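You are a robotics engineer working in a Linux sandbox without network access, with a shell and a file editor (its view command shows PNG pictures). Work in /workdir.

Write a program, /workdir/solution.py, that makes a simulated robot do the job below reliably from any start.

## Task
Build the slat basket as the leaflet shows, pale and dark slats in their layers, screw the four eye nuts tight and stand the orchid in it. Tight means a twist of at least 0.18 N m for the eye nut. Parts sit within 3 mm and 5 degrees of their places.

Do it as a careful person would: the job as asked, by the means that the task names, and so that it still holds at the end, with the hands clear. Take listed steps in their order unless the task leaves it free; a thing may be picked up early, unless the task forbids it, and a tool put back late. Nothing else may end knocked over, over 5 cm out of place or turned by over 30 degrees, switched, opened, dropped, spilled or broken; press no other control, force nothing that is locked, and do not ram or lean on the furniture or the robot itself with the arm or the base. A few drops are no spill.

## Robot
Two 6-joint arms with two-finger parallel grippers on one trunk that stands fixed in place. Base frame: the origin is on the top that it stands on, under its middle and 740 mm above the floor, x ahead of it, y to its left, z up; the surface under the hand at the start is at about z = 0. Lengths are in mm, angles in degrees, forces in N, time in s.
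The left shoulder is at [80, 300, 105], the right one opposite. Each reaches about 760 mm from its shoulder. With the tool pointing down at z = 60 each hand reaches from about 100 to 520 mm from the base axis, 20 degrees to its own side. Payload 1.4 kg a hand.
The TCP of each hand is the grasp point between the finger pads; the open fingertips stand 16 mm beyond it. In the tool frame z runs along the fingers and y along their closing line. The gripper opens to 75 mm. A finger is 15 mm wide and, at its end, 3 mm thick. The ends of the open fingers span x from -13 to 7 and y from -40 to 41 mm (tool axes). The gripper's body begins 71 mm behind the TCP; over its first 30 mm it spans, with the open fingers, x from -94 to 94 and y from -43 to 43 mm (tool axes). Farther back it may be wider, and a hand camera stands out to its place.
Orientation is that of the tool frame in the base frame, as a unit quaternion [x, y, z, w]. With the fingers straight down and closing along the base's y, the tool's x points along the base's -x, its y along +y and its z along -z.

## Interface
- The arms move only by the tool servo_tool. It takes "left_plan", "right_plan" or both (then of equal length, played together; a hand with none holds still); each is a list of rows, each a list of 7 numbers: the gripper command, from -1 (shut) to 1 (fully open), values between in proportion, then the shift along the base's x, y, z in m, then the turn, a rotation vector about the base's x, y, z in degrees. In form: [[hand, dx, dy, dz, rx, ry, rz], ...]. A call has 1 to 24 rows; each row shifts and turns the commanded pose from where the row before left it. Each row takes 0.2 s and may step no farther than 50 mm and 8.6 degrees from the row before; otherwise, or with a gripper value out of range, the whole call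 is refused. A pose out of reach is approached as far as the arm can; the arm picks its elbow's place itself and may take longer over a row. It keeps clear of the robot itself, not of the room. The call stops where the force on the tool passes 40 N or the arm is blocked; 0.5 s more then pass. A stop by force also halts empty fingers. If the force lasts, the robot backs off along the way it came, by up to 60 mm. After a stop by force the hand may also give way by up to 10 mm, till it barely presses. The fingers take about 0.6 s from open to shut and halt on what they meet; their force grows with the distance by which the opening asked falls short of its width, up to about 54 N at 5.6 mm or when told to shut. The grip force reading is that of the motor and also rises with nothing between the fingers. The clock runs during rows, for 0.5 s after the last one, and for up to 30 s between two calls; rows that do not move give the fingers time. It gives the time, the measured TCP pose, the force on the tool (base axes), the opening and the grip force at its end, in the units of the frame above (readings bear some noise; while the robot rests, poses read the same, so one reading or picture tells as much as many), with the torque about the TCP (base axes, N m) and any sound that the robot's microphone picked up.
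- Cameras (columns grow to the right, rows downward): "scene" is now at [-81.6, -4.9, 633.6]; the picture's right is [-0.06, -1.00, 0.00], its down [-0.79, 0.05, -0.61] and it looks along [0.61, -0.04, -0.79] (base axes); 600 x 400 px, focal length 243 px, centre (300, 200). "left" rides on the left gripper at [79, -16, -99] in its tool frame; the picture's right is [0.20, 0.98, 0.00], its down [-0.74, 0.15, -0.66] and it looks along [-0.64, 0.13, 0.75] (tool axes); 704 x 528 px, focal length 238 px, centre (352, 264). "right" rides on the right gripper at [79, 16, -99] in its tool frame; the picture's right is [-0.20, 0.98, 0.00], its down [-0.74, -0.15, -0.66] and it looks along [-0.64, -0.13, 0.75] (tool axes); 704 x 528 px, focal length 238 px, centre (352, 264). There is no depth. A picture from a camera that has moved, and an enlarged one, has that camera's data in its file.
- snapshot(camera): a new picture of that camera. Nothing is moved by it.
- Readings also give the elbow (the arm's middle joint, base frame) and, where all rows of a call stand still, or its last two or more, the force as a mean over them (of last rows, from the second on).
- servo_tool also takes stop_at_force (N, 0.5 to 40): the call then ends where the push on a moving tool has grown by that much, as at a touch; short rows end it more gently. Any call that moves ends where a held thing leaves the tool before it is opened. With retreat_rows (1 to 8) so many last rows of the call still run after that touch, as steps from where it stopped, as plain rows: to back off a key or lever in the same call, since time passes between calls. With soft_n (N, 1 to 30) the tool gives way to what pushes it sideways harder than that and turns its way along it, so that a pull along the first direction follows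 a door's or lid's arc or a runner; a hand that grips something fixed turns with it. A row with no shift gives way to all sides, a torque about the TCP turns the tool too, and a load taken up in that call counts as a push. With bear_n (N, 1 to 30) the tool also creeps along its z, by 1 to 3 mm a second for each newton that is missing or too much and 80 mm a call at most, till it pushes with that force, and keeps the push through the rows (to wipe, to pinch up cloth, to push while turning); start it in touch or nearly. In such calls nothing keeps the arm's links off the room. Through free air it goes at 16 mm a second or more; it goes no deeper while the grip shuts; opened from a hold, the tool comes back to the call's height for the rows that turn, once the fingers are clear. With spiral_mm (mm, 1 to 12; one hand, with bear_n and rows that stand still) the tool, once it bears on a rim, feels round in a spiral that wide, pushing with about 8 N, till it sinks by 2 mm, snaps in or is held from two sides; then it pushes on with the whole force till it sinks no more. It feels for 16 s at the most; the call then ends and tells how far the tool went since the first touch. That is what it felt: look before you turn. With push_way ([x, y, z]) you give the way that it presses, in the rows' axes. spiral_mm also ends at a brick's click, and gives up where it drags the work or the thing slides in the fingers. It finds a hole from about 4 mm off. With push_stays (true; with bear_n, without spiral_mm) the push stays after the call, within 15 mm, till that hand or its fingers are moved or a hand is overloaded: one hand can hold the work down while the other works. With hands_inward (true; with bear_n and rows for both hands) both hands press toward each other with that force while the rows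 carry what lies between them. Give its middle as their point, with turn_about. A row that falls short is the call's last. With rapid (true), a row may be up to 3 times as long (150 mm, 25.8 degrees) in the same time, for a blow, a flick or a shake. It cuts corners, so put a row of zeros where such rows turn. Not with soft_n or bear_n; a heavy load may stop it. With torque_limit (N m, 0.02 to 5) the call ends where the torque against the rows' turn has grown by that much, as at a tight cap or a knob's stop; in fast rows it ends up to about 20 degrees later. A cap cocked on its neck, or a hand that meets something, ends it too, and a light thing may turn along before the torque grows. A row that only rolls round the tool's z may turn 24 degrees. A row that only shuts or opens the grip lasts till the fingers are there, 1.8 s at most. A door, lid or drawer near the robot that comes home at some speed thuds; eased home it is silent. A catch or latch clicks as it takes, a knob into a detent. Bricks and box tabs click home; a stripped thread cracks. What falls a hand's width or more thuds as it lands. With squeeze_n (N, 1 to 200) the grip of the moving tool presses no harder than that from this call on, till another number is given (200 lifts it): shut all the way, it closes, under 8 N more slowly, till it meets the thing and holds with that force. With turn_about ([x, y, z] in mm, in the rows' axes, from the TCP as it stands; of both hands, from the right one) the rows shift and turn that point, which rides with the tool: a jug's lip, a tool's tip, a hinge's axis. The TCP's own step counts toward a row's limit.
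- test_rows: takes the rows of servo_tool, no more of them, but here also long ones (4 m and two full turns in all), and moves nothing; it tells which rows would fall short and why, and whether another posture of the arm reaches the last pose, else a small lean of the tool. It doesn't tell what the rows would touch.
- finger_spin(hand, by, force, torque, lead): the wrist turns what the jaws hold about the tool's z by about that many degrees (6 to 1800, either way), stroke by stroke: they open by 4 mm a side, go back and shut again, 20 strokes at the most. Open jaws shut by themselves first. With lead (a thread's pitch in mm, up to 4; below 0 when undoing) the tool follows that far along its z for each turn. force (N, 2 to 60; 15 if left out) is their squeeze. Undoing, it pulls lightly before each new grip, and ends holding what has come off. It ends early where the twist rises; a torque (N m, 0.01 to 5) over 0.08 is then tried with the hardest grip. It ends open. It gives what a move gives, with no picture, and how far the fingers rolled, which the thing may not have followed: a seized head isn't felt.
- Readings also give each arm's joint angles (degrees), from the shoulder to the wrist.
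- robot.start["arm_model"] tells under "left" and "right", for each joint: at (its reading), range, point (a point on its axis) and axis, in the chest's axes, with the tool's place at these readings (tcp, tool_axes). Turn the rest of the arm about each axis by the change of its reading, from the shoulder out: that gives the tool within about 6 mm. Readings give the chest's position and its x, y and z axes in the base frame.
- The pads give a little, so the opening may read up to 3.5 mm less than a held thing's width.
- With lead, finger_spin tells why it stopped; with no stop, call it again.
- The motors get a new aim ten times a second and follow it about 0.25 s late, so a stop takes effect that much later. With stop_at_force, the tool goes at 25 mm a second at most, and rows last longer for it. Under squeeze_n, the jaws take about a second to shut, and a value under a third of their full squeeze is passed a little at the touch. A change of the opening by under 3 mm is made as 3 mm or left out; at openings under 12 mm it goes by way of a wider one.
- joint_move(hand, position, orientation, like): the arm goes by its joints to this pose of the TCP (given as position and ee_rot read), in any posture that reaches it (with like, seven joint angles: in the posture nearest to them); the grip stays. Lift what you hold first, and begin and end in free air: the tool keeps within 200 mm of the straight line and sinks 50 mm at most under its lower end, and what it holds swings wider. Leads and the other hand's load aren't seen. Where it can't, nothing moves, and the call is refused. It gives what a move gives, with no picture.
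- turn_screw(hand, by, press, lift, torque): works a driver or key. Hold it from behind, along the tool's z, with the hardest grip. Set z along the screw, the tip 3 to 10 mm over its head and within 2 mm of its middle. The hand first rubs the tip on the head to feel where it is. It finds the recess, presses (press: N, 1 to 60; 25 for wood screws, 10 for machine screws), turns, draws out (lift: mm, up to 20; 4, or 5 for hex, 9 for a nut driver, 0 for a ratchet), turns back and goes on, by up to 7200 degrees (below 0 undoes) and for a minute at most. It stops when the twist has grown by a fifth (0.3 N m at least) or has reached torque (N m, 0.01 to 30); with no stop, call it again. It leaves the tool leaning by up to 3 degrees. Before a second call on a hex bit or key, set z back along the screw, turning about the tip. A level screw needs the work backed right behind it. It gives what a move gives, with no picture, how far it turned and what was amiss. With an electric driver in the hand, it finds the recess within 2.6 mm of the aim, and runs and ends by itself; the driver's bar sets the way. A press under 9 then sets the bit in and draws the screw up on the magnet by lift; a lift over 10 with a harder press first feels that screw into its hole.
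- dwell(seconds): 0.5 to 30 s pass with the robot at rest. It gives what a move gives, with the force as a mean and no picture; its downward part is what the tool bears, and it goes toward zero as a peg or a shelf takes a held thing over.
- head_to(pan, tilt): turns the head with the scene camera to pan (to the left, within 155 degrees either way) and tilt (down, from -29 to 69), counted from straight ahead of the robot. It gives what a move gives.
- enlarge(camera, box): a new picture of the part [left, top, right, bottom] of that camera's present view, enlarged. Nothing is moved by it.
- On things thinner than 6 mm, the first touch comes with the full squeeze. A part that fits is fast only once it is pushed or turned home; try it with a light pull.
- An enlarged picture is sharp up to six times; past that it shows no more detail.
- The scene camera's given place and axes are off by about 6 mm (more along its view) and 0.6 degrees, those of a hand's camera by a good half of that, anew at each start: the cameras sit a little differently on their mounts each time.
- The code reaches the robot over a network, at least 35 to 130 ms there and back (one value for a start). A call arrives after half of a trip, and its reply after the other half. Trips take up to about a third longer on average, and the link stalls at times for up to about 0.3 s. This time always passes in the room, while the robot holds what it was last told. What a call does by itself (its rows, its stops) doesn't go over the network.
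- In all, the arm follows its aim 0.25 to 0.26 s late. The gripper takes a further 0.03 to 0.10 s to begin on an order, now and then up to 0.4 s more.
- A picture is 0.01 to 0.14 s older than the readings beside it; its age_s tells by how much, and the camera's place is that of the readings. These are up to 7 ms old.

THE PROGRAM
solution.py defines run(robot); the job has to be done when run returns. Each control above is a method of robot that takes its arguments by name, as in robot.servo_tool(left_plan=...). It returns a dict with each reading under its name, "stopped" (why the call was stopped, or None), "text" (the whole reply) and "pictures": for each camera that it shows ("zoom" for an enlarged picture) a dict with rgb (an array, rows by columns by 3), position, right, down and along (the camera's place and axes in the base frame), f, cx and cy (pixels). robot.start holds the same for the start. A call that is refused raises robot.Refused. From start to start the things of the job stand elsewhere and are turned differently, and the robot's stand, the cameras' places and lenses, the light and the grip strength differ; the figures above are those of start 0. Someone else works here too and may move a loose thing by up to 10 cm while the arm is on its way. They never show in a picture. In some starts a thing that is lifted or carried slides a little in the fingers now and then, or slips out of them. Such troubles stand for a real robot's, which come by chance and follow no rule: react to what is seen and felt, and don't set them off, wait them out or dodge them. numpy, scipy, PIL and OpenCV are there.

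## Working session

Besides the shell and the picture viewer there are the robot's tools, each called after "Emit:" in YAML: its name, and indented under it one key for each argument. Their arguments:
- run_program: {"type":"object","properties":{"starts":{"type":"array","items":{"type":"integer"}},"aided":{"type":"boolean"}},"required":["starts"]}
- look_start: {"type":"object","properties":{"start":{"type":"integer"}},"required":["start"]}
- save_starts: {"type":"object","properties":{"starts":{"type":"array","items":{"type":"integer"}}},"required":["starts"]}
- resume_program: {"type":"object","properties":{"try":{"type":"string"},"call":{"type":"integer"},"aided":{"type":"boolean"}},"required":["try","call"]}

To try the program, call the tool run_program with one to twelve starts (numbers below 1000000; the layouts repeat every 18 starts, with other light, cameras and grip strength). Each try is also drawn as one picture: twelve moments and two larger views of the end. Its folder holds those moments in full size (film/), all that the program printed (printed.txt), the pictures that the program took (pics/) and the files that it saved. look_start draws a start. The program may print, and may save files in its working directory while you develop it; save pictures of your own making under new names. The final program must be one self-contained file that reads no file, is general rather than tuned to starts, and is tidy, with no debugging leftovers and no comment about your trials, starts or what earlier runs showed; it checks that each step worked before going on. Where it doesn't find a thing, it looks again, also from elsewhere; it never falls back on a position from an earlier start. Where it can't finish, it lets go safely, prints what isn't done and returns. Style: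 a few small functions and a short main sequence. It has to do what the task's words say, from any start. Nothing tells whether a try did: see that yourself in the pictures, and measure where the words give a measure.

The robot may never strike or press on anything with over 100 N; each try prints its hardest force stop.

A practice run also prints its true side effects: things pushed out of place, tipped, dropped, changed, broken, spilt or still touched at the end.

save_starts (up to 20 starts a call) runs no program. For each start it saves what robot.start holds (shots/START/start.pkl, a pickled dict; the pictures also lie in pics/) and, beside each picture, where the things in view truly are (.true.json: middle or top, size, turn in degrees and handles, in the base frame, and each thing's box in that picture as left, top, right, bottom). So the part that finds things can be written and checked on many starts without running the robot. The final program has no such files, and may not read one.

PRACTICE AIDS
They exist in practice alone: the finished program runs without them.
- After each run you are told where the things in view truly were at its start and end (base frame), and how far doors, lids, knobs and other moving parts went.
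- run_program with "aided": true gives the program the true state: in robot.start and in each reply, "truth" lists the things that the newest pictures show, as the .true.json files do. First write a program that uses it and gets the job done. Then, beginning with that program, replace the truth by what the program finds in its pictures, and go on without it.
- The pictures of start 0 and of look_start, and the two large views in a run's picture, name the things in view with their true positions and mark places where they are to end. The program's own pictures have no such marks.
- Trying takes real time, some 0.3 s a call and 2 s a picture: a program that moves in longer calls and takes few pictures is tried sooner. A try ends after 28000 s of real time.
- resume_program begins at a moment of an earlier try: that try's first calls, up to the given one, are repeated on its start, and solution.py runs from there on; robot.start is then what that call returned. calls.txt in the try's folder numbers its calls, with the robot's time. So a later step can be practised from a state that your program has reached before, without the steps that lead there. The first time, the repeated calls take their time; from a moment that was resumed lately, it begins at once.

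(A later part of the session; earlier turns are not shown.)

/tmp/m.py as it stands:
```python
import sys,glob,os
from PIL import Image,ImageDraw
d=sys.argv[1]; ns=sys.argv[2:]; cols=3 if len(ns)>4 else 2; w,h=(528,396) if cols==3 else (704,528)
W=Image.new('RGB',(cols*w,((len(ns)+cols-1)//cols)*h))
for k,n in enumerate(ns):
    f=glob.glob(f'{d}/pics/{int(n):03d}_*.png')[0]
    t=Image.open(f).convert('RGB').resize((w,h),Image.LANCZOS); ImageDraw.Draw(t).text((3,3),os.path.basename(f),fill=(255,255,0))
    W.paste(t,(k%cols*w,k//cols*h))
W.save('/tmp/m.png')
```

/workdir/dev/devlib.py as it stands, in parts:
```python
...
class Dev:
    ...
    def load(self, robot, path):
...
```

View /tmp/endsA.png

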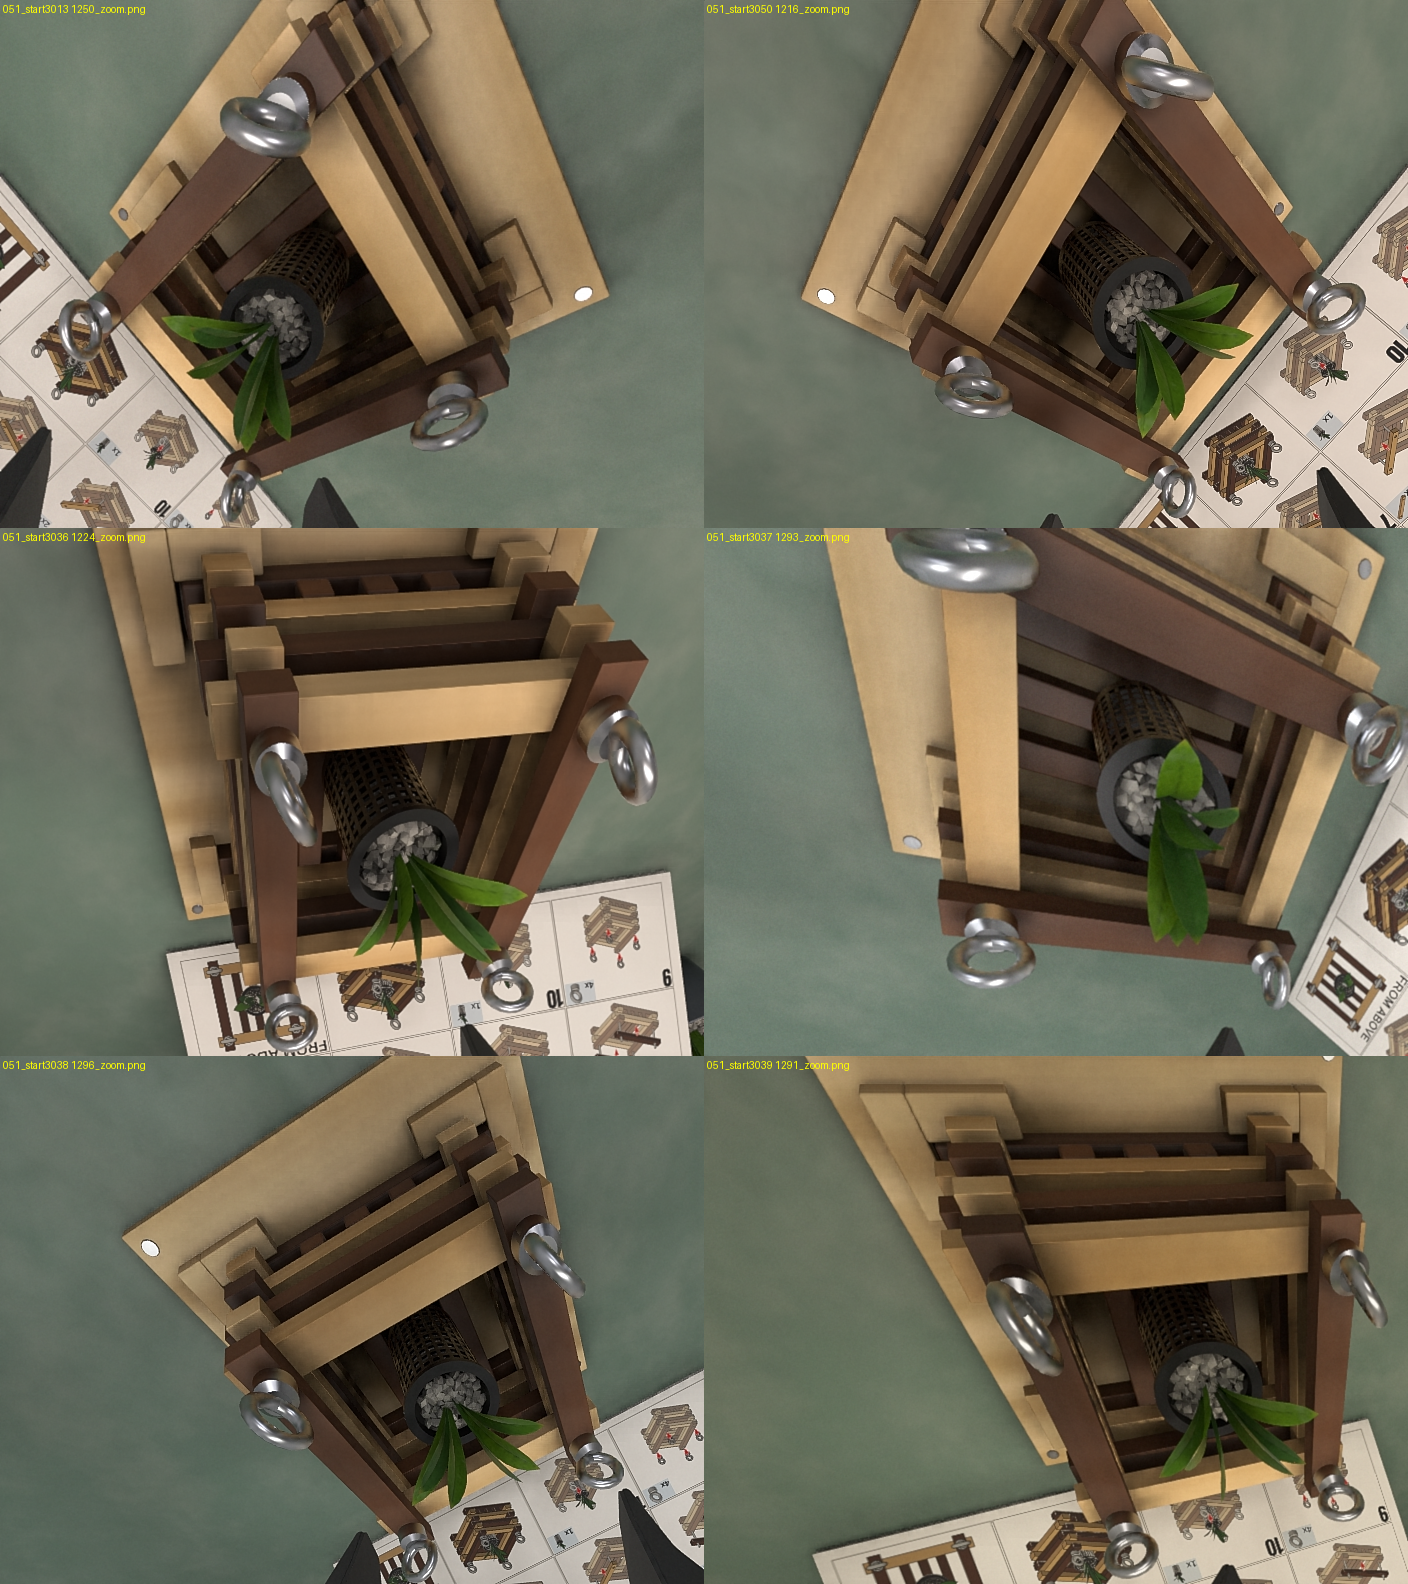

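View /tmp/endsB.png

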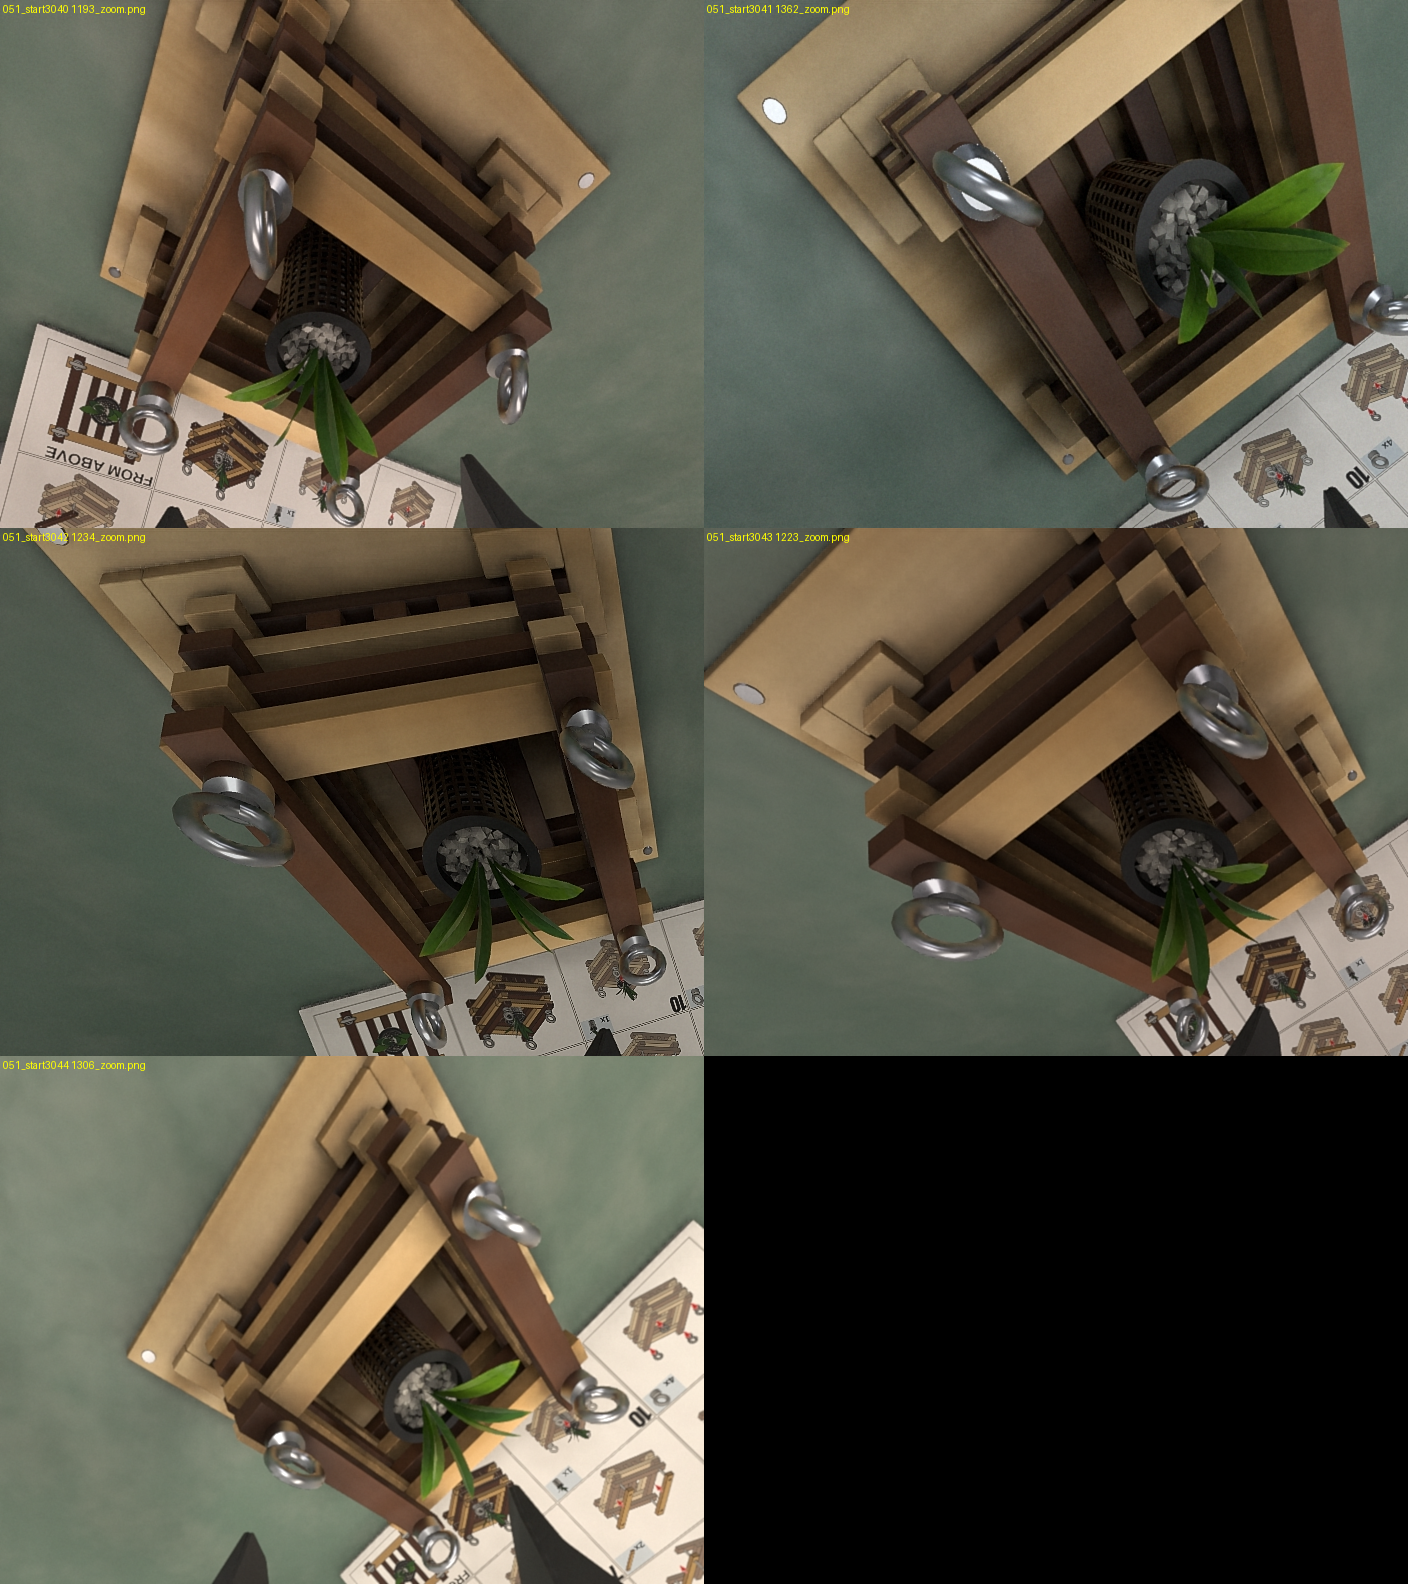

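```bash
cd /workdir; cat dev/src/85_orchid.py; ls runs/051_start3044/pics | grep png | sort -n | tail -14 | tr '\n' ' '; echo; tail -32 runs/051_start3044/calls.txt | awk '{printf "%s:%s ", $1,$4}'; echo; ls runs/051_start3041/film; ls runs/051_start3041/pics | grep png | sort -n | tail -8 | tr '\n' ' '
```

```text
# ---------------------------------------------------------------- the orchid

def drawn_back(T):
    """Where the open hand is clear of the leaves, for a tool pose on the pot."""
    return shift(z=10) @ T @ shift(z=-75)


def set_orchid_down(arm, place, seat):
    T = place @ inv(seat)
    arm.arrive(shift(z=6) @ T, 0.8, [seat[:3, 3]], 5)
    arm.straight(shift(z=-1) @ T, 1.5)
    say(" orchid", (inv(place) @ arm.where() @ seat)[:3, 3], arm.value("contact_force"))  #DBG
    let_go(arm, OPEN, drawn_back(T))


def stand_orchid(site):
    """Stand it in the middle of the basket, if it can be done with the leaves across the floor's slats."""
    spots = [Spot(ORCHID, site.jig @ level(0, 0, FLOOR_TOP, yaw * DEG), rise=145, slant=0, cost=7 * (yaw != 90))
             for yaw in (90, 60, 120, 30, 150, 0)]
    move = fetch(site, ORCHID, spots)
    carry(site, move)
    arm, seat, place = move.arm, move.arm.held[1], inv(site.jig) @ move.target.pose @ move.give.turn
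    T = sight_basket(site, arm) @ place @ inv(seat)
    arm.arrive(shift(z=115) @ T, 2.0, tries=2)
    arm.straight(shift(z=25) @ T, 6.0, stop_at_force=20)
    sighted = sight_basket(site, arm) @ place
    sighted = shift(*DEV.wrong) @ sighted @ level(0, 0, 0, DEV.askew * DEG)  #DBG
    set_orchid_down(arm, sighted, seat)
    leaves_shown = ORCHID.by_leaves(arm.look(), sighted)[1]
    say(" stands", leaves_shown)  #DBG
    if leaves_shown < 0.25:
        raise Mishap("the orchid does not stand in the basket")
    site.built.append((ORCHID, place))


def look_into_basket(site, arm, place):
    """A view of the basket from as steeply above the pot as the hand's camera gets."""
    rim = apply(site.jig @ place, circle(POT_RIM + 10, POT_HEIGHT, 8))

    def steepness(q):
        lens = arm.lens(arm.fk(q), OPEN)
        return lens.shows(lens.spots(rim)).all() * unit(lens.pose[:3, 3] - rim.mean(0))[2]

    travel(site, arm, max(vantages(site, arm), key=steepness))
    return arm.look(apply(site.jig, JIG_HULL))


def sight_orchid(site, view, place):
    """How the orchid stands in the basket, taking that end of its fan for the front which is nearer to the place's."""
    jig = Fit(view, slide(view, site.jig, site.jig_edges, 24), site.jig_edges, spread(10, 1.5), (12, 8, 5, 3, 2))
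    guesses = [jig.pose @ shift(*aside) @ place for aside in np.r_[np.zeros((1, 3)), circle(5, 0, 6)]]
    pot = best_fit(view, guesses, pot_rim_edges, spread([6, 6, 0.05], 0.05), (6, 4, 3, 2))
    if jig.share < 0.3 or pot.share < 0.35:
        raise Mishap("the orchid's pot does not show in the basket")
    stands = inv(jig.pose) @ ORCHID.by_leaves(view, pot.pose)[0]
    say(" head", jig.share, pot.share, stands[:3, 3] - place[:3, 3], heading(stands) / DEG)  #DBG
    return min(stands, stands @ level(0, 0, 0, np.pi), key=lambda T: turned(T, place))


def move_within_basket(site, stands, place):
    """The best grip for shifting the orchid, with the hand's ways in and out."""
    empty = copy.copy(site)
    empty.built = site.built[:-1]
    spots = [Spot(ORCHID, site.jig @ T, rise=80) for T in (stands, place)]
    move = min((Move(empty, site.builder, grip, *spots) for grip in GRIPS[ORCHID]), key=lambda move: move.cost)
    if move.cost == np.inf:
        raise Mishap("the orchid cannot be gripped in the basket")
    return move


def shift_orchid(site, stands, place):
    """Take the standing orchid once more, and move it by just as much as it is off its place."""
    move = site.move = move_within_basket(site, stands, place)
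    arm, tool = move.arm, move.take.turn @ move.grip.tool
    travel(site, arm, arm.ik(drawn_back(move.take.end)))
    basket = sight_basket(site, arm)
    T = basket @ stands @ tool
    arm.arrive(drawn_back(T), 1.5, tries=3)
    off = arm.settle(T, 4.0)
    say(" again", off, move.cost, heading(move.grip.tool) / DEG % 360 - 180, np.arccos(-T[2, 2]) / DEG)  #DBG
    if np.linalg.norm(off) > 4 or abs(arm.set_jaws(0.0) - move.grip.width) > 2.2:
        raise Mishap("the orchid could not be gripped in the basket")
    set_orchid_down(arm, basket @ place, seat_in_hand(tool, T, off))


def centre_orchid(site):
    """The held pot's distance is hard to judge, so see from above where it has come to stand."""
    arm, place = site.builder, site.built[-1][1]
    park(site, site.other(arm))
    for within, degrees in ((1.8, 3), (2.0, 3), (2.3, 5), (2.6, 5)):
        stands = sight_orchid(site, look_into_basket(site, arm, place), place)
        if apart(stands, place) < within and turned(stands, place) < degrees * DEG:
            return
        shift_orchid(site, stands, place)
    raise Mishap("the orchid does not come to the basket's middle")
1138_zoom.png 1150_right.png 1156_zoom.png 1159_zoom.png 1160_right.png 1166_right.png 1170_zoom.png 1279_right.png 1286_zoom.png 1289_zoom.png 1290_right.png 1294_right.png 1303_right.png 1306_zoom.png 
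1203:servo_tool 1204:servo_tool 1205:servo_tool 1206:snapshot 1207:servo_tool 1208:servo_tool 1209:servo_tool 1210:servo_tool 1211:servo_tool 1212:servo_tool 1213:enlarge 1214:servo_tool 1215:servo_tool 1216:enlarge 1217:snapshot 1218:servo_tool 1219:servo_tool 1220:servo_tool 1221:snapshot 1222:servo_tool 1223:servo_tool 1224:servo_tool 1225:servo_tool 1226:servo_tool 1227:servo_tool 1228:servo_tool 1229:servo_tool 1230:snapshot 1231:servo_tool 1232:servo_tool 1233:enlarge 1234:servo_tool 
00_0s.png
01_51s.png
02_137s.png
03_220s.png
04_445s.png
05_691s.png
06_945s.png
07_1165s.png
08_1612s.png
09_1984s.png
10_2577s.png
11_2795s.png
1229_zoom.png 1337_right.png 1345_zoom.png 1348_zoom.png 1349_right.png 1352_right.png 1358_right.png 1362_zoom.png 
```

View /workdir/runs/051_start3041/film.png

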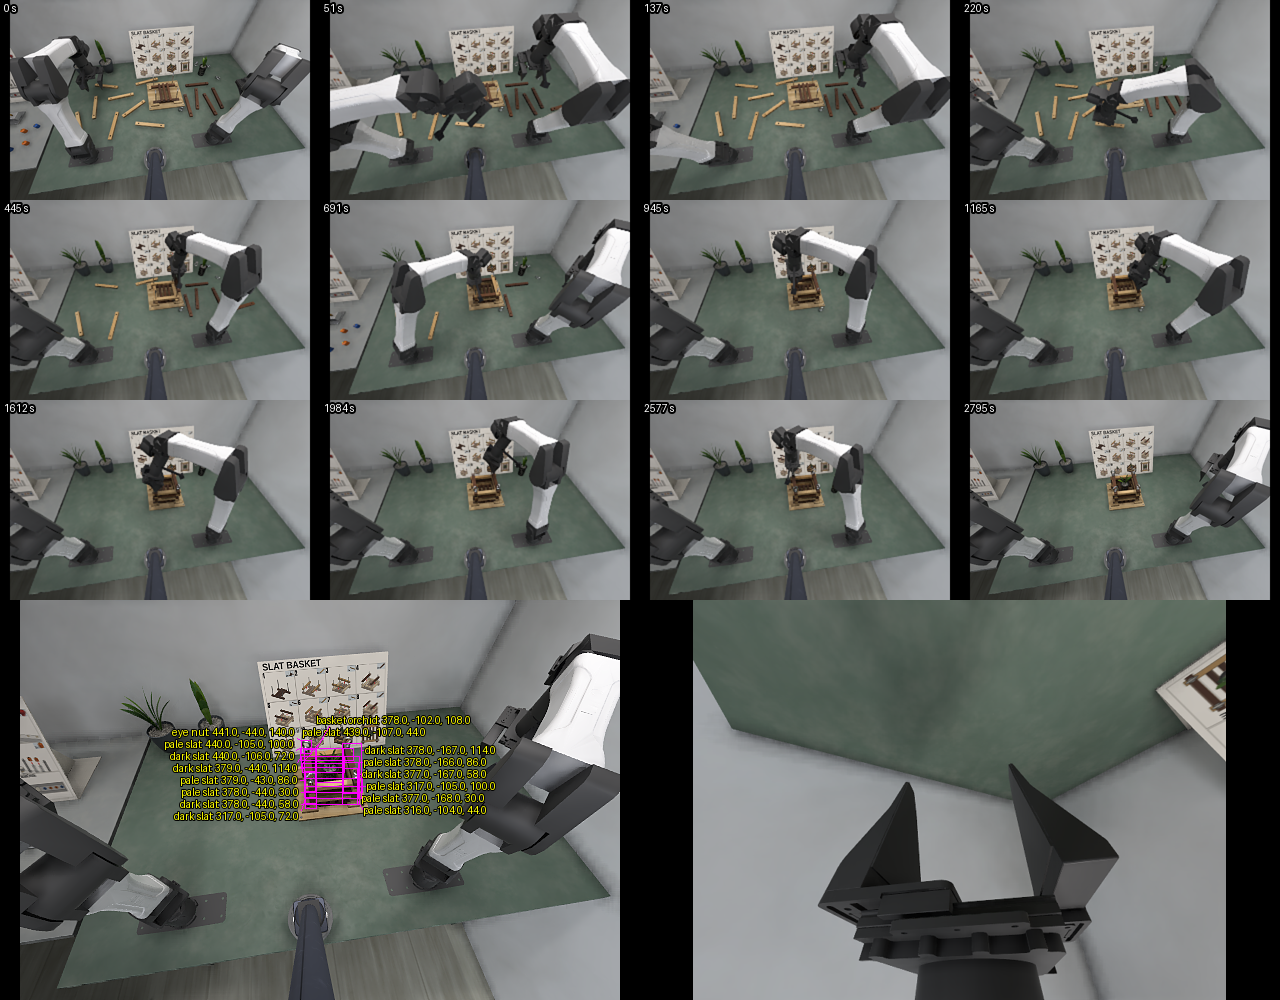

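```bash
cd /workdir; python3 /tmp/m.py runs/051_start3041 1345 1348 1358 1337; cat dev/off.py; cat runs/051_start3044/pics/1306_zoom.json; ls runs/051_start3044/pics | tail -4; sed -n 1,140p dev/src/20_vision.py
```

```text
"""offline helpers"""
import sys; sys.path.insert(0,'/workdir/dev')
import mk, glob, json, time
from PIL import Image
exec(mk.lib())
from data import log, pics
from mont import mont
def R(run): return run if '_' in str(run) else os.path.basename(glob.glob(f'/workdir/runs/{int(run):03d}_*')[0])
def state(run,tag):
    fs=sorted(glob.glob(f'/workdir/runs/{run}/state_{tag}_*.pkl'),key=lambda f:int(f.split('_')[-1][:-4]))
    return DEV.load(None,fs[-1])
def each_view(run,ns=None):
    L=log(run);notes={n:kw for n,name,kw,r in L if name=='note:view'}
    for n,c,z,p,r in pics(run):
        if n in notes and (ns is None or n in ns):
            k=notes[n];p['rgb']=np.array(Image.open(p['file']).convert('RGB'));v=View(p,k['pose'],k['tint']);v.n=n;v.tool=k['tool'];v.hand=k['hand'];v.width=k['width']
            for hull in hand_hulls(k['width']): v.hide(apply(k['tool'],hull),k['margin'])
            yield v
def views(run,ns=None): return {v.n:v for v in each_view(run,ns)}
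def survey_views(run):
    K=[kw for n,name,kw,r in log(run) if name in ('note:views','note:survey')];H={n:h for k in K for n,h in zip(k['ns'],k['hidden'])}
    for v in each_view(run,H):
        v.hidden=np.unpackbits(H[v.n]).reshape(v.hidden.shape);yield v
def truth(i):
    T={}
    for f in glob.glob(f'/workdir/shots/{i%18}/pics/*.true.json'):
        for t in json.load(open(f))['things']: T[(t['name'],tuple(t['centre']))]=t
    return list(T.values())
def overlay(v,items=(),s=1,gamma=.75,hid=True):
    im=cv2.resize((255*(v.rgb/255)**gamma).astype(np.uint8),None,fx=s,fy=s,interpolation=cv2.INTER_CUBIC)
    if hid: cv2.drawContours(im,cv2.findContours(cv2.resize(v.hidden,None,fx=s,fy=s),cv2.RETR_LIST,cv2.CHAIN_APPROX_NONE)[0],-1,(0,200,255),1)
    for T,edges in items:
        X=inv(v.pose)@T;rims=edges(v,X)[0]
        for u,w in v.project(apply(X,rims[:,0])): cv2.circle(im,(int(((u+.5)*s-.5)*8),int(((w+.5)*s-.5)*8)),7,(255,0,255),-1,cv2.LINE_AA,3)
    return im
def mapimg(site,s=2):
    im=np.zeros(MAP_SIZE+(3,),np.uint8);im[site.seen>0]=(130,130,130);im[site.bare>0]=(100,120,100);im[site.bare>.3*site.seen]=(70,110,80);im[site.room[0]<0]=(200,60,60);im[site.room[1]<0]=(230,130,60)
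    out=(site.walls-MAP[...,:2]@WALL_WAYS.T).min(-1)<0;im[out]=im[out]//2+np.array([0,0,100],np.uint8)
    im=cv2.resize(im,None,fx=s,fy=s,interpolation=cv2.INTER_NEAREST)
    col={'pale slat':(255,255,0),'dark slat':(255,120,0),'eye nut':(0,255,255),'orchid':(255,0,255)}
    def box(T,b,c): cv2.polylines(im,[cv2.convexHull((((apply(T,corners(b))[:,:2]-MAP_CORNER)/CELL+.5)*s)[:,::-1].astype(np.int32))],True,c,1)
    for t in site.things: box(t.pose,t.kind.box,col[t.kind.name])
    box(site.jig,JIG_BOXES[0],(255,255,255))
    return np.ascontiguousarray(im[::-1,::-1])
def compare(site,i):
    out=[]
    for t in truth(i):
        c=[x for x in site.things if x.kind.name in t['name']]
        if not c: out.append(('MISS',t['name']));continue
        x=min(c,key=lambda x:np.linalg.norm(apply(x.pose,x.kind.box[:3])[:2]-t['centre'][:2]));out.append(np.linalg.norm(apply(x.pose,x.kind.box[:3])[:2]-t['centre'][:2]).round(1).item())
    return out
def drawnut(v,T,s=1,im=None):
    im=overlay(v,s=s) if im is None else im;ring=circle(1,0,48)[:,[0,2,1]]
    for P in (ring*14,ring*8,circle(9,-15,40),circle(9,-25,40)):
        cv2.polylines(im,[((v.spots(apply(T,P))+.5)*s*8-4).astype(np.int32)],True,(255,0,255),1,cv2.LINE_AA,3)
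    return im
def state_before(run,n):
    fs=[f for f in glob.glob(f'/workdir/runs/{run}/state_*.pkl') if int(f.split('_')[-1][:-4])<=n]
    return DEV.load(None,max(fs,key=lambda f:int(f.split('_')[-1][:-4])))
def label(im,t): cv2.putText(im,str(t),(5,22),0,.7,(255,255,0),2); return im
import re
def said(run):
    for l in open(f'/workdir/runs/{run}/say.txt'):
        m=re.match(r'\[(\d+) \S+ \S+\] (.*)',l)
        if m: yield int(m[1]),m[2]
def nums(s): return [float(x) for x in re.findall(r'-?\d+\.?\d*(?:e-?\d+)?',s)]
def vec(s): return [np.array(nums(x)) for x in re.findall(r'\[([^\[\]]*)\]',s)]
def carries(run):
    "per held slat: kind, nominal seat, measured seat, call of measure, [(call of sight, jig twist, basket twist)], probes, target"
    out=[];cur=None
    for n,l in said(run):
        if l.startswith('move'):
            mv=l;cur=None
        if l.startswith(' held') and 'slat' in mv and mv.endswith('True'):
            xz=vec(mv)[2]
            tilt=nums(mv.split(']')[-1])[0]
            g=min(GRIPS[SLATS[PALE]],key=lambda g:np.abs(g.tool[[0,2],3]-xz).sum()+.01*g.cost)
            cur=dict(kind=SLATS[PALE if 'pale' in mv else DARK],nominal=inv(g.tool),n=n,sights=[],probes=[],target=vec(mv)[1],hand=mv.split()[3],share=nums(l)[0])
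            cur['seat']=cur['nominal']@(nudge(vec(l)[0]*[1,1,1,DEG,DEG,DEG]) if cur['share']>.4 else np.eye(4));out.append(cur)
        if cur and l.startswith(' sight'): cur['sights'].append((n,*[v*[1,1,1,DEG,DEG,DEG] for v in vec(l)]))
        if cur and l.startswith(' probe'): cur['probes'].append((n,vec(l)[0],nums(l.split(']')[1])[0]))
        if l.startswith((' down','TROUBLE')): cur=None
    return out
def show(m): return m and f"{DEV.name(m.source.kind)} {m.arm.hand} cost {m.cost:.1f} ({m.take.cost:.1f},{m.give.cost:.1f}) {m.source.pose[:2,3].round()} -> {DEV.name(m.target.kind)} {m.target.pose[:3,3].round()} w {m.grip.width} tilt {np.arccos(-m.take.end[2,2])/DEG:.0f}/{np.arccos(-m.give.end[2,2])/DEG:.0f}"
def dry(site,kind,targets,n=5):
    for _ in range(n):
        t=time.time()
        try: m=plan(site,kind,targets)
        except Mishap as e: print('  MISHAP',e,round(time.time()-t)); return False
        print('  ',round(time.time()-t),'s',show(m),flush=True)
        if m.target in targets: return True
        site.things.remove(m.source.thing); site.things.append(Thing(m.target.kind,m.target.pose))
def orchid_targets(site): return [Spot(ORCHID, site.jig @ level(0, 0, FLOOR_TOP, yaw * DEG), rise=145, slant=0, cost=7 * (yaw != 90)) for yaw in (90, 60, 120, 30, 150, 0)]
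def replay(run,site,arm,a,b):
    "commanded tool poses (true joints) of each row in the calls a..b, starting from the reading before"
    last=None
    for n,name,kw,r in log(run):
        if name=='servo_tool' and a<=n<=b and arm.hand+'_plan' in kw:
            arm.reply=last; T=arm.read()
            for k,row in enumerate(kw[arm.hand+'_plan']):
                T=pose(Rot.from_rotvec(np.array(row[4:])*DEG).as_matrix()@T[:3,:3],T[:3,3]+1000*np.array(row[1:4]))
                yield n,k,arm.true_joints(ik(arm.hand,T))
        if 'left_position' in r: last=r
def truths(run):
    for n,name,kw,r in log(run):
        if r.get('truth'): yield n,r['truth']
def track(run,word,tol=6):
    last=None
    for n,tr in truths(run):
        for t in (tr['things'] if isinstance(tr,dict) else tr):
            if word in t['name']:
                if last is None or np.linalg.norm(np.subtract(t['centre'],last))>tol: print(n,np.round(t['centre']),t.get('turn'),end=' | '); last=t['centre']
    print()
{"position": [205.8, -150.6, 320.0], "right": [0.6535, 0.706, 0.2729], "down": [0.3616, -0.608, 0.7068], "along": [0.6651, -0.3632, -0.6526], "f": 471.4, "cx": 385.6, "cy": 522.1, "age_s": 0.019}985_right.json
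985_right.png
993_zoom.json
993_zoom.png


# ---------------------------------------------------------------- pictures

TABLE, PALE, DARK, GREY, LEAF, BLACK, SHADE, LIGHT, ANY = range(9)
HUES = np.array([[0.0, 0.0], [0.29, 0.22], [0.45, 0.15], [0.11, -0.12], [-0.2, 0.6]], np.float32)


def chroma(rgb, blur=0.8):
    light = np.log(cv2.GaussianBlur(rgb.astype(np.float32), (0, 0), blur) + 4)
    return light[..., :2] - light[..., 1:]


def table_hue(rgb):
    """The hue of the table, which is the greenest large thing under a hand."""
    hue = chroma(rgb, 1.5)[:220].reshape(-1, 2)
    return np.median(hue[hue[:, 0] < np.percentile(hue[:, 0], 30) + 0.04], axis=0)


def given_pose(picture):
    axes = Rot.from_matrix(np.array([picture["right"], picture["down"], picture["along"]]).T)
    return pose(axes.as_matrix(), picture["position"])


def pixels(image, uv):
    flat = uv.reshape(-1, uv.shape[-2], 2).astype(np.float32)
    out = cv2.remap(image, flat[..., 0], flat[..., 1], cv2.INTER_LINEAR, borderMode=cv2.BORDER_REPLICATE)
    return out.reshape(uv.shape[:-1] + image.shape[2:])


class Lens:
    """A camera at its pose, and the parts of its picture that are hidden."""

    def __init__(self, picture, camera):
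        self.f, self.centre = picture["f"], np.array([picture["cx"], picture["cy"]]) - 0.5
        self.pose, self.hidden = camera, np.zeros(picture["rgb"].shape[:2], np.uint8)

    def project(self, P):
        return self.f * P[..., :2] / np.maximum(P[..., 2:], 1.0) + self.centre

    def spots(self, P):
        """Where points of the base frame lie in the picture."""
        return self.project(apply(inv(self.pose), P))

    def rays(self, uv):
        return np.concatenate([(uv - self.centre) / self.f, np.ones_like(uv[..., :1])], -1)

    def ground(self, uv, z):
        """Where the rays of these pixels come down to the height z."""
        rays = self.rays(np.asarray(uv, float)) @ self.pose[:3, :3].T
        return self.pose[:3, 3] + rays * (z - self.pose[2, 3]) / np.minimum(rays[..., 2:], -1e-3)

    def shows(self, uv, border=3):
        h, w = self.hidden.shape
        u, v = np.moveaxis(np.round(np.clip(uv, -1, 9999)).astype(int), -1, 0)
        inside = (u >= border) & (v >= border) & (u < w - border) & (v < h - border)
        return inside & (self.hidden[v.clip(0, h - 1), u.clip(0, w - 1)] == 0)

    def hide(self, points, margin=1.0):
        """Leave out what the hull of these points covers, widened by a margin (mm)."""
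        P = apply(inv(self.pose), points)
        P = P[P[:, 2] > 5]
        if len(P) > 2:
            hull = cv2.convexHull(np.clip(self.project(P), -9999, 9999).astype(np.int32))
            cv2.fillConvexPoly(self.hidden, hull, 1)
            cv2.polylines(self.hidden, [hull], True, 1, int(min(2 * margin * self.f / P[:, 2].mean(), 200)) + 3)


class View(Lens):
    """A picture, with each pixel's shade and its likeness to the table, the woods, metal, leaves and black mesh."""

    def __init__(self, picture, camera, tint):
        super().__init__(picture, camera)
        self.rgb = picture["rgb"].astype(np.float32)
        hue = chroma(self.rgb) - tint
        far = np.stack([((hue[..., 0] - a) / 0.06) ** 2 + ((hue[..., 1] - b) / 0.09) ** 2 for a, b in HUES])
        like = np.exp(-0.5 * np.minimum(far - far.min(0), 40)).astype(np.float32)
        like, light = like / like.sum(0), self.rgb.mean(-1)
        table = np.median(np.append(light[like[TABLE] > 0.7], 90))
        mesh = cv2.GaussianBlur(cv2.morphologyEx(light, cv2.MORPH_OPEN, np.ones((5, 5))), (0, 0), 0.8) / table
        red = np.clip((self.rgb[..., 0] - self.rgb[..., 1]) / table / 0.08 - 0.5, 0, 1)
        black, shade = np.clip((0.54 - mesh) / 0.2, 0, 1) * (1 - red) * (1 - like[LEAF]), -np.log(self.rgb[..., 0] + 8)
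        self.like = np.dstack([*like, black, shade]).astype(np.float32)

    def lens(self):
        """The view without its picture, which takes much room."""
        lens = Lens({"f": self.f, "cx": 0, "cy": 0, "rgb": self.rgb}, self.pose)
        lens.centre, lens.hidden = self.centre, self.hidden
        return lens

    def tone(self, tone, uv):
        return pixels(self.like[..., tone], uv)


# ---------------------------------------------------------------- outlines
# A rim is a point on a body's outline, the outline's direction there and the way out of the body.

BEVEL = 1.0


def first_hit(boxes, eye, rays):
    """For each ray, the run to the first box (rows: middle, half size, tone) and that box's tone."""
    rays = np.where(np.abs(rays) < 1e-9, 1e-9, rays)[:, None]
    a, b = (boxes[:, :3] - boxes[:, 3:6] - eye) / rays, (boxes[:, :3] + boxes[:, 3:6] - eye) / rays
    near, far = np.minimum(a, b).max(-1), np.maximum(a, b).min(-1)
    near = np.where((near < far) & (far > 0), near, np.inf)
    run = near.min(1)
    return run, np.where(np.isfinite(run), boxes[near.argmin(1), 6], TABLE).astype(int)


def rounded(core, way, hint, radius, eye):
    """The rims where the line of sight grazes a round edge about these core points."""
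    out = unit(np.cross(way, core - eye))
    out = out * np.where((out * hint).sum(-1, keepdims=True) < 0, -1, 1)
    return np.stack([core + radius * out, np.broadcast_to(way, core.shape), out], 1)


def box_rims(box, eye, step, thin):
    """A box's outline, but for the edges behind a face that is seen under a thinner angle than this."""
    middle, half = box[:3], box[3:6] - BEVEL
    beyond = {(axis, sign): sign * (eye[axis] - middle[axis]) - half[axis] for axis in range(3) for sign in (-1, 1)}
    out, far = [np.zeros((0, 3, 3))], np.linalg.norm(eye - middle)
    for (axis, i, j), si, sj in itertools.product(itertools.permutations(range(3)), (-1, 1), (-1, 1)):
        if beyond[i, si] > 0 >= beyond[j, sj] and (j != 2 or 2 * half[j] * beyond[i, si] > thin * far ** 2):
            t = np.linspace(1.5 - half[axis], half[axis] - 1.5, max(3, int(2 * half[axis] / step)))
            corner = si * AXES[i] + sj * AXES[j]
            out.append(rounded(middle + corner * half + t[:, None] * AXES[axis], AXES[axis], corner, BEVEL, eye))
    return np.concatenate(out)


def cone_rims(foot, top, radii, eye, count):
    """The two sides of an upright cylinder or slim cone."""
    core, side = np.linspace(foot, top, count), np.cross(AXES[2], np.subtract(foot, eye))
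    return np.concatenate([rounded(core, AXES[2], s * side, np.linspace(*radii, count)[:, None], eye) for s in (-1, 1)])


def end_rims(radius, z, up, eye, count=36):
    """The round edge of a body's upper (up = 1) or lower (-1) end, where it is part of the outline."""
    out, core = circle(1, 0, count), circle(radius, z, count)
    keep = (((eye - core) * out).sum(1) > 0) != (up * (eye[2] - z) > 0)
```

View /tmp/m.png

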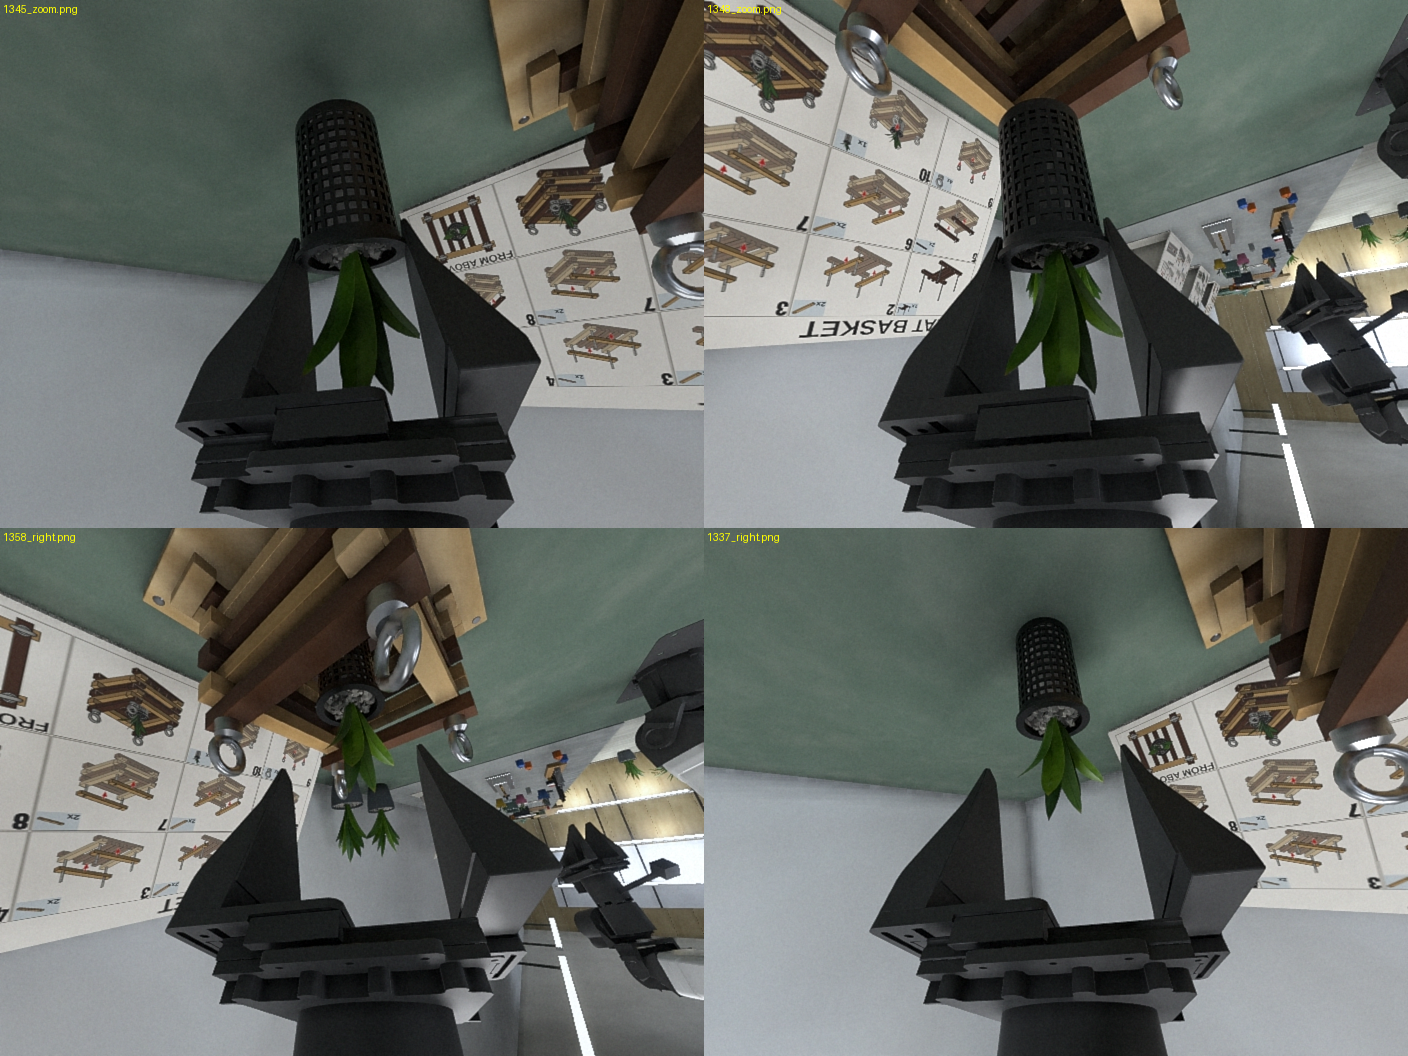

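```bash
cd /workdir; grep -n "def slat_places" -A14 dev/src/80_basket.py; grep -n "def slide" -A16 dev/src/20_vision.py; grep -n "class Fit" -A48 dev/src/20_vision.py; grep -n "def pot_rim_edges" -B2 -A12 dev/src/30_things.py; grep -n "^POT_\|FLOOR_TOP" dev/src/30_things.py; grep -n "def look" -A28 dev/src/40_arm.py; python3 - <<'E'
import json
d=json.load(open('/workdir/shots/2/pics/'+[f for f in __import__('os').listdir('/workdir/shots/2/pics') if 'scene.true' in f][0]))
print([k for k in d]); print([t for t in d['things'] if 'orchid' in t['name']])
E
```

```text
10:def slat_places():
11-    """The slats' kinds and poses in the jig's frame, from the bottom up."""
12-    for layer, tone in enumerate(LAYERS):
13-        middle = level(0, 0, FLOOR_TOP + PITCH_OF_LAYERS * (layer - 0.5), layer % 2 * np.pi / 2)
14-        for side in (-1, 1):
15-            yield SLATS[tone], middle @ shift(y=side * ROD_PLACE)
16-
17-
18-FINISHED = [*slat_places(), *((UPRIGHT_NUT, shift(*rod) @ level(0, 0, 17, a)) for rod in RODS for a in (0, np.pi / 2))]
19-
20-
21-def make_room(site):
22-    """Move out what the basket is going to wall in, as far as it can be gripped by now."""
23-    def stays_free(thing):
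24-        return handy(site, thing, 3.5, built=FINISHED, things=[])
236:def slide(view, guess, edges, reach):
237-    """Swing a body about the camera by up to reach pixels, to where its outline falls best on the picture."""
238-    X = inv(view.pose) @ guess
239-    rims, inner, outer = edges(view, X)
240-    if len(rims) < 8:
241-        return guess
242-    some = slice(None, None, len(rims) // 250 + 1)
243-    _, uv, n = normals(view, X, rims[some])
244-    moves, rows = grid(*2 * [np.arange(-reach, reach + 1, 2.0)]), np.arange(len(uv))
245-    soft = cv2.GaussianBlur(view.like, (0, 0), 1.5)
246-    own = pixels(soft, (uv - 3 * n)[:, None] + moves)[rows, :, inner[some]]
247-    other = pixels(soft, (uv + 3 * n)[:, None] + moves)[rows, :, np.minimum(outer[some], GREY)]
248-    a, b = unit(view.rays(uv.mean(0) + np.array([[0, 0], moves[(own * other).sum(0).argmax()]])))
249-    return view.pose @ nudge(np.r_[0, 0, 0, np.cross(a, b)]) @ X
203:class Fit:
204-    """A body moved from a guess till its edges lie on the picture's.
205-
206-    prior is the information on the guess in the body's frame. Gives the pose, the information
207-    that the picture added, and the share of the rims in view that was found."""
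208-
209-    def __init__(self, view, guess, edges, prior, reaches=(8, 4, 2)):
210-        start = X = inv(view.pose) @ guess
211-        self.gained, self.share = np.zeros((6, 6)), 0.0
212-        self.count = 0  #DBG
213-        for reach in reaches:
214-            rims, inner, outer = edges(view, X)
215-            if len(rims) < 8:
216-                self.share = 0.0
217-                break
218-            _, uv, n = normals(view, X, rims)
219-            offset, weight = match(view, uv, n, inner, outer, reach)
220-            for scale in reach * np.array([0.7, 0.4, 0.3, 0.3]):
221-                P = apply(X, rims[:, 0])
222-                miss = offset + ((uv - view.project(P)) * n).sum(1)
223-                g = view.f / P[:, 2:] * np.c_[n, -(n * P[:, :2]).sum(1) / P[:, 2]] @ X[:3, :3]
224-                J, w = np.c_[g, np.cross(rims[:, 0], g)], weight / (1 + (miss / scale) ** 2) ** 2
225-                self.gained = J.T @ (w[:, None] * J)
226-                X = X @ nudge(np.linalg.solve(self.gained + prior, J.T @ (w * miss) - prior @ twist(inv(start) @ X)))
227-            self.share = np.mean((weight > 0) & (np.abs(miss) < 0.75 * reach))
228-            self.count = len(rims)  #DBG
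229-        self.seen, self.pose = X, view.pose @ X
230-
231-
232-def best_fit(view, guesses, edges, prior, reaches=(8, 4, 2)):
233-    return max((Fit(view, guess, edges, prior, reaches) for guess in guesses), key=lambda fit: fit.share)
234-
235-
236-def slide(view, guess, edges, reach):
237-    """Swing a body about the camera by up to reach pixels, to where its outline falls best on the picture."""
238-    X = inv(view.pose) @ guess
239-    rims, inner, outer = edges(view, X)
240-    if len(rims) < 8:
241-        return guess
242-    some = slice(None, None, len(rims) // 250 + 1)
243-    _, uv, n = normals(view, X, rims[some])
244-    moves, rows = grid(*2 * [np.arange(-reach, reach + 1, 2.0)]), np.arange(len(uv))
245-    soft = cv2.GaussianBlur(view.like, (0, 0), 1.5)
246-    own = pixels(soft, (uv - 3 * n)[:, None] + moves)[rows, :, inner[some]]
247-    other = pixels(soft, (uv + 3 * n)[:, None] + moves)[rows, :, np.minimum(outer[some], GREY)]
248-    a, b = unit(view.rays(uv.mean(0) + np.array([[0, 0], moves[(own * other).sum(0).argmax()]])))
249-    return view.pose @ nudge(np.r_[0, 0, 0, np.cross(a, b)]) @ X
35-
36-
37:def pot_rim_edges(view, X):
38-    """The pot's rim from above, where with the gravel it makes a grey disc."""
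39-    out = circle(1, 0, 72)
40-    return plain_outline(view, X, np.stack([circle(POT_RIM, POT_HEIGHT, 72), np.cross(AXES[2], out), out], 1), GREY)
41-
42-
43-def leaf(rank, azimuth):
44-    """The outline of one of the orchid's leaves: ribbons that bend outward, the lowest the most, in a flat fan."""
45-    t = np.linspace(0, 1, 7)
46-    edge = np.c_[3 + (38 - 5.4 * rank) * t ** 1.6, 13.6 * np.sqrt(t - t * t), 69 + (43.6 + 5.7 * rank) * t ** 0.76]
47-    return np.r_[edge, edge[::-1] * [1, -1, 1]] @ rz(azimuth * DEG).T
48-
49-
7:FLOOR_TOP = BOARD_TOP + 2 * PITCH_OF_LAYERS
14:    + [[0, b * 27, FLOOR_TOP - 7, 70.5, 6.6, 7, DARK] for b in (-1, 0, 1)])
19:POT_FOOT, POT_WAIST, POT_RIM, POT_HEIGHT, ORCHID_HEIGHT = 22.3, 23.5, 26.8, 72.0, 146.0
102:    def look(self, points=None, margin=12):
103-        """A view from the hand's camera, enlarged to these points if any are given, with the hand left out."""
104-        T = self.where()
105-        view = View(self.shoot(None if points is None else self.zoom_box(T, points, margin)),
106-                    T @ self.camera, self.tint)
107-        for hull in hand_hulls(self.value("width")):
108-            view.hide(apply(T, hull), self.mask_margin)
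109-        DEV.view(self, view)  #DBG
110-        return view
111-
112-    def rows_to(self, T):
113-        """The rows that take the aim to a pose, as few as may be."""
114-        start, grip = self.aim, float(np.clip(2 * self.opening / OPEN - 1, -1, 1))
115-        count = int(max(apart(start, T) / 48, turned(start, T) / (8.4 * DEG))) + 1
116-        for goal in (between(start, T, (k + 1) / count) for k in range(count)):
117-            step = np.round(goal[:3, 3] - self.aim[:3, 3], 1)
118-            turn = np.round(Rot.from_matrix(goal[:3, :3] @ self.aim[:3, :3].T).as_rotvec(degrees=True), 2)
119-            self.aim, self.sent = (pose(Rot.from_rotvec(turn * DEG).as_matrix() @ X[:3, :3], X[:3, 3] + step)
120-                                   for X in (self.aim, self.sent))
121-            yield [grip, *(step / 1000).tolist(), *turn.tolist()]
122-
123-    def within_limits(self, q):
124-        """The aim for these motor angles, held back where its command would pass a joint's limit."""
125-        ahead = ik(self.hand, self.sent) - ik(self.hand, self.aim)
126-        return fk(self.hand, np.clip(q + ahead, LOW + 0.7 * DEG, HIGH - 0.7 * DEG) - ahead)
127-
128-    def play(self, joints, **options):
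129-        """Send the motors through these joint angles, a row each. Gives the reason of a stop, if any."""
130-        rows = (row for q in joints for row in self.rows_to(self.within_limits(q)))
['time_s', 'things']
[{'name': 'basket orchid', 'centre': [492.0, -514.0, 72.0], 'size': [79.0, 52.0, 144.0], 'yaw': -10.0, 'tilt': 0, 'foot_top_z': [0.0, 144.0], 'box': [513, 211, 528, 231]}]
```

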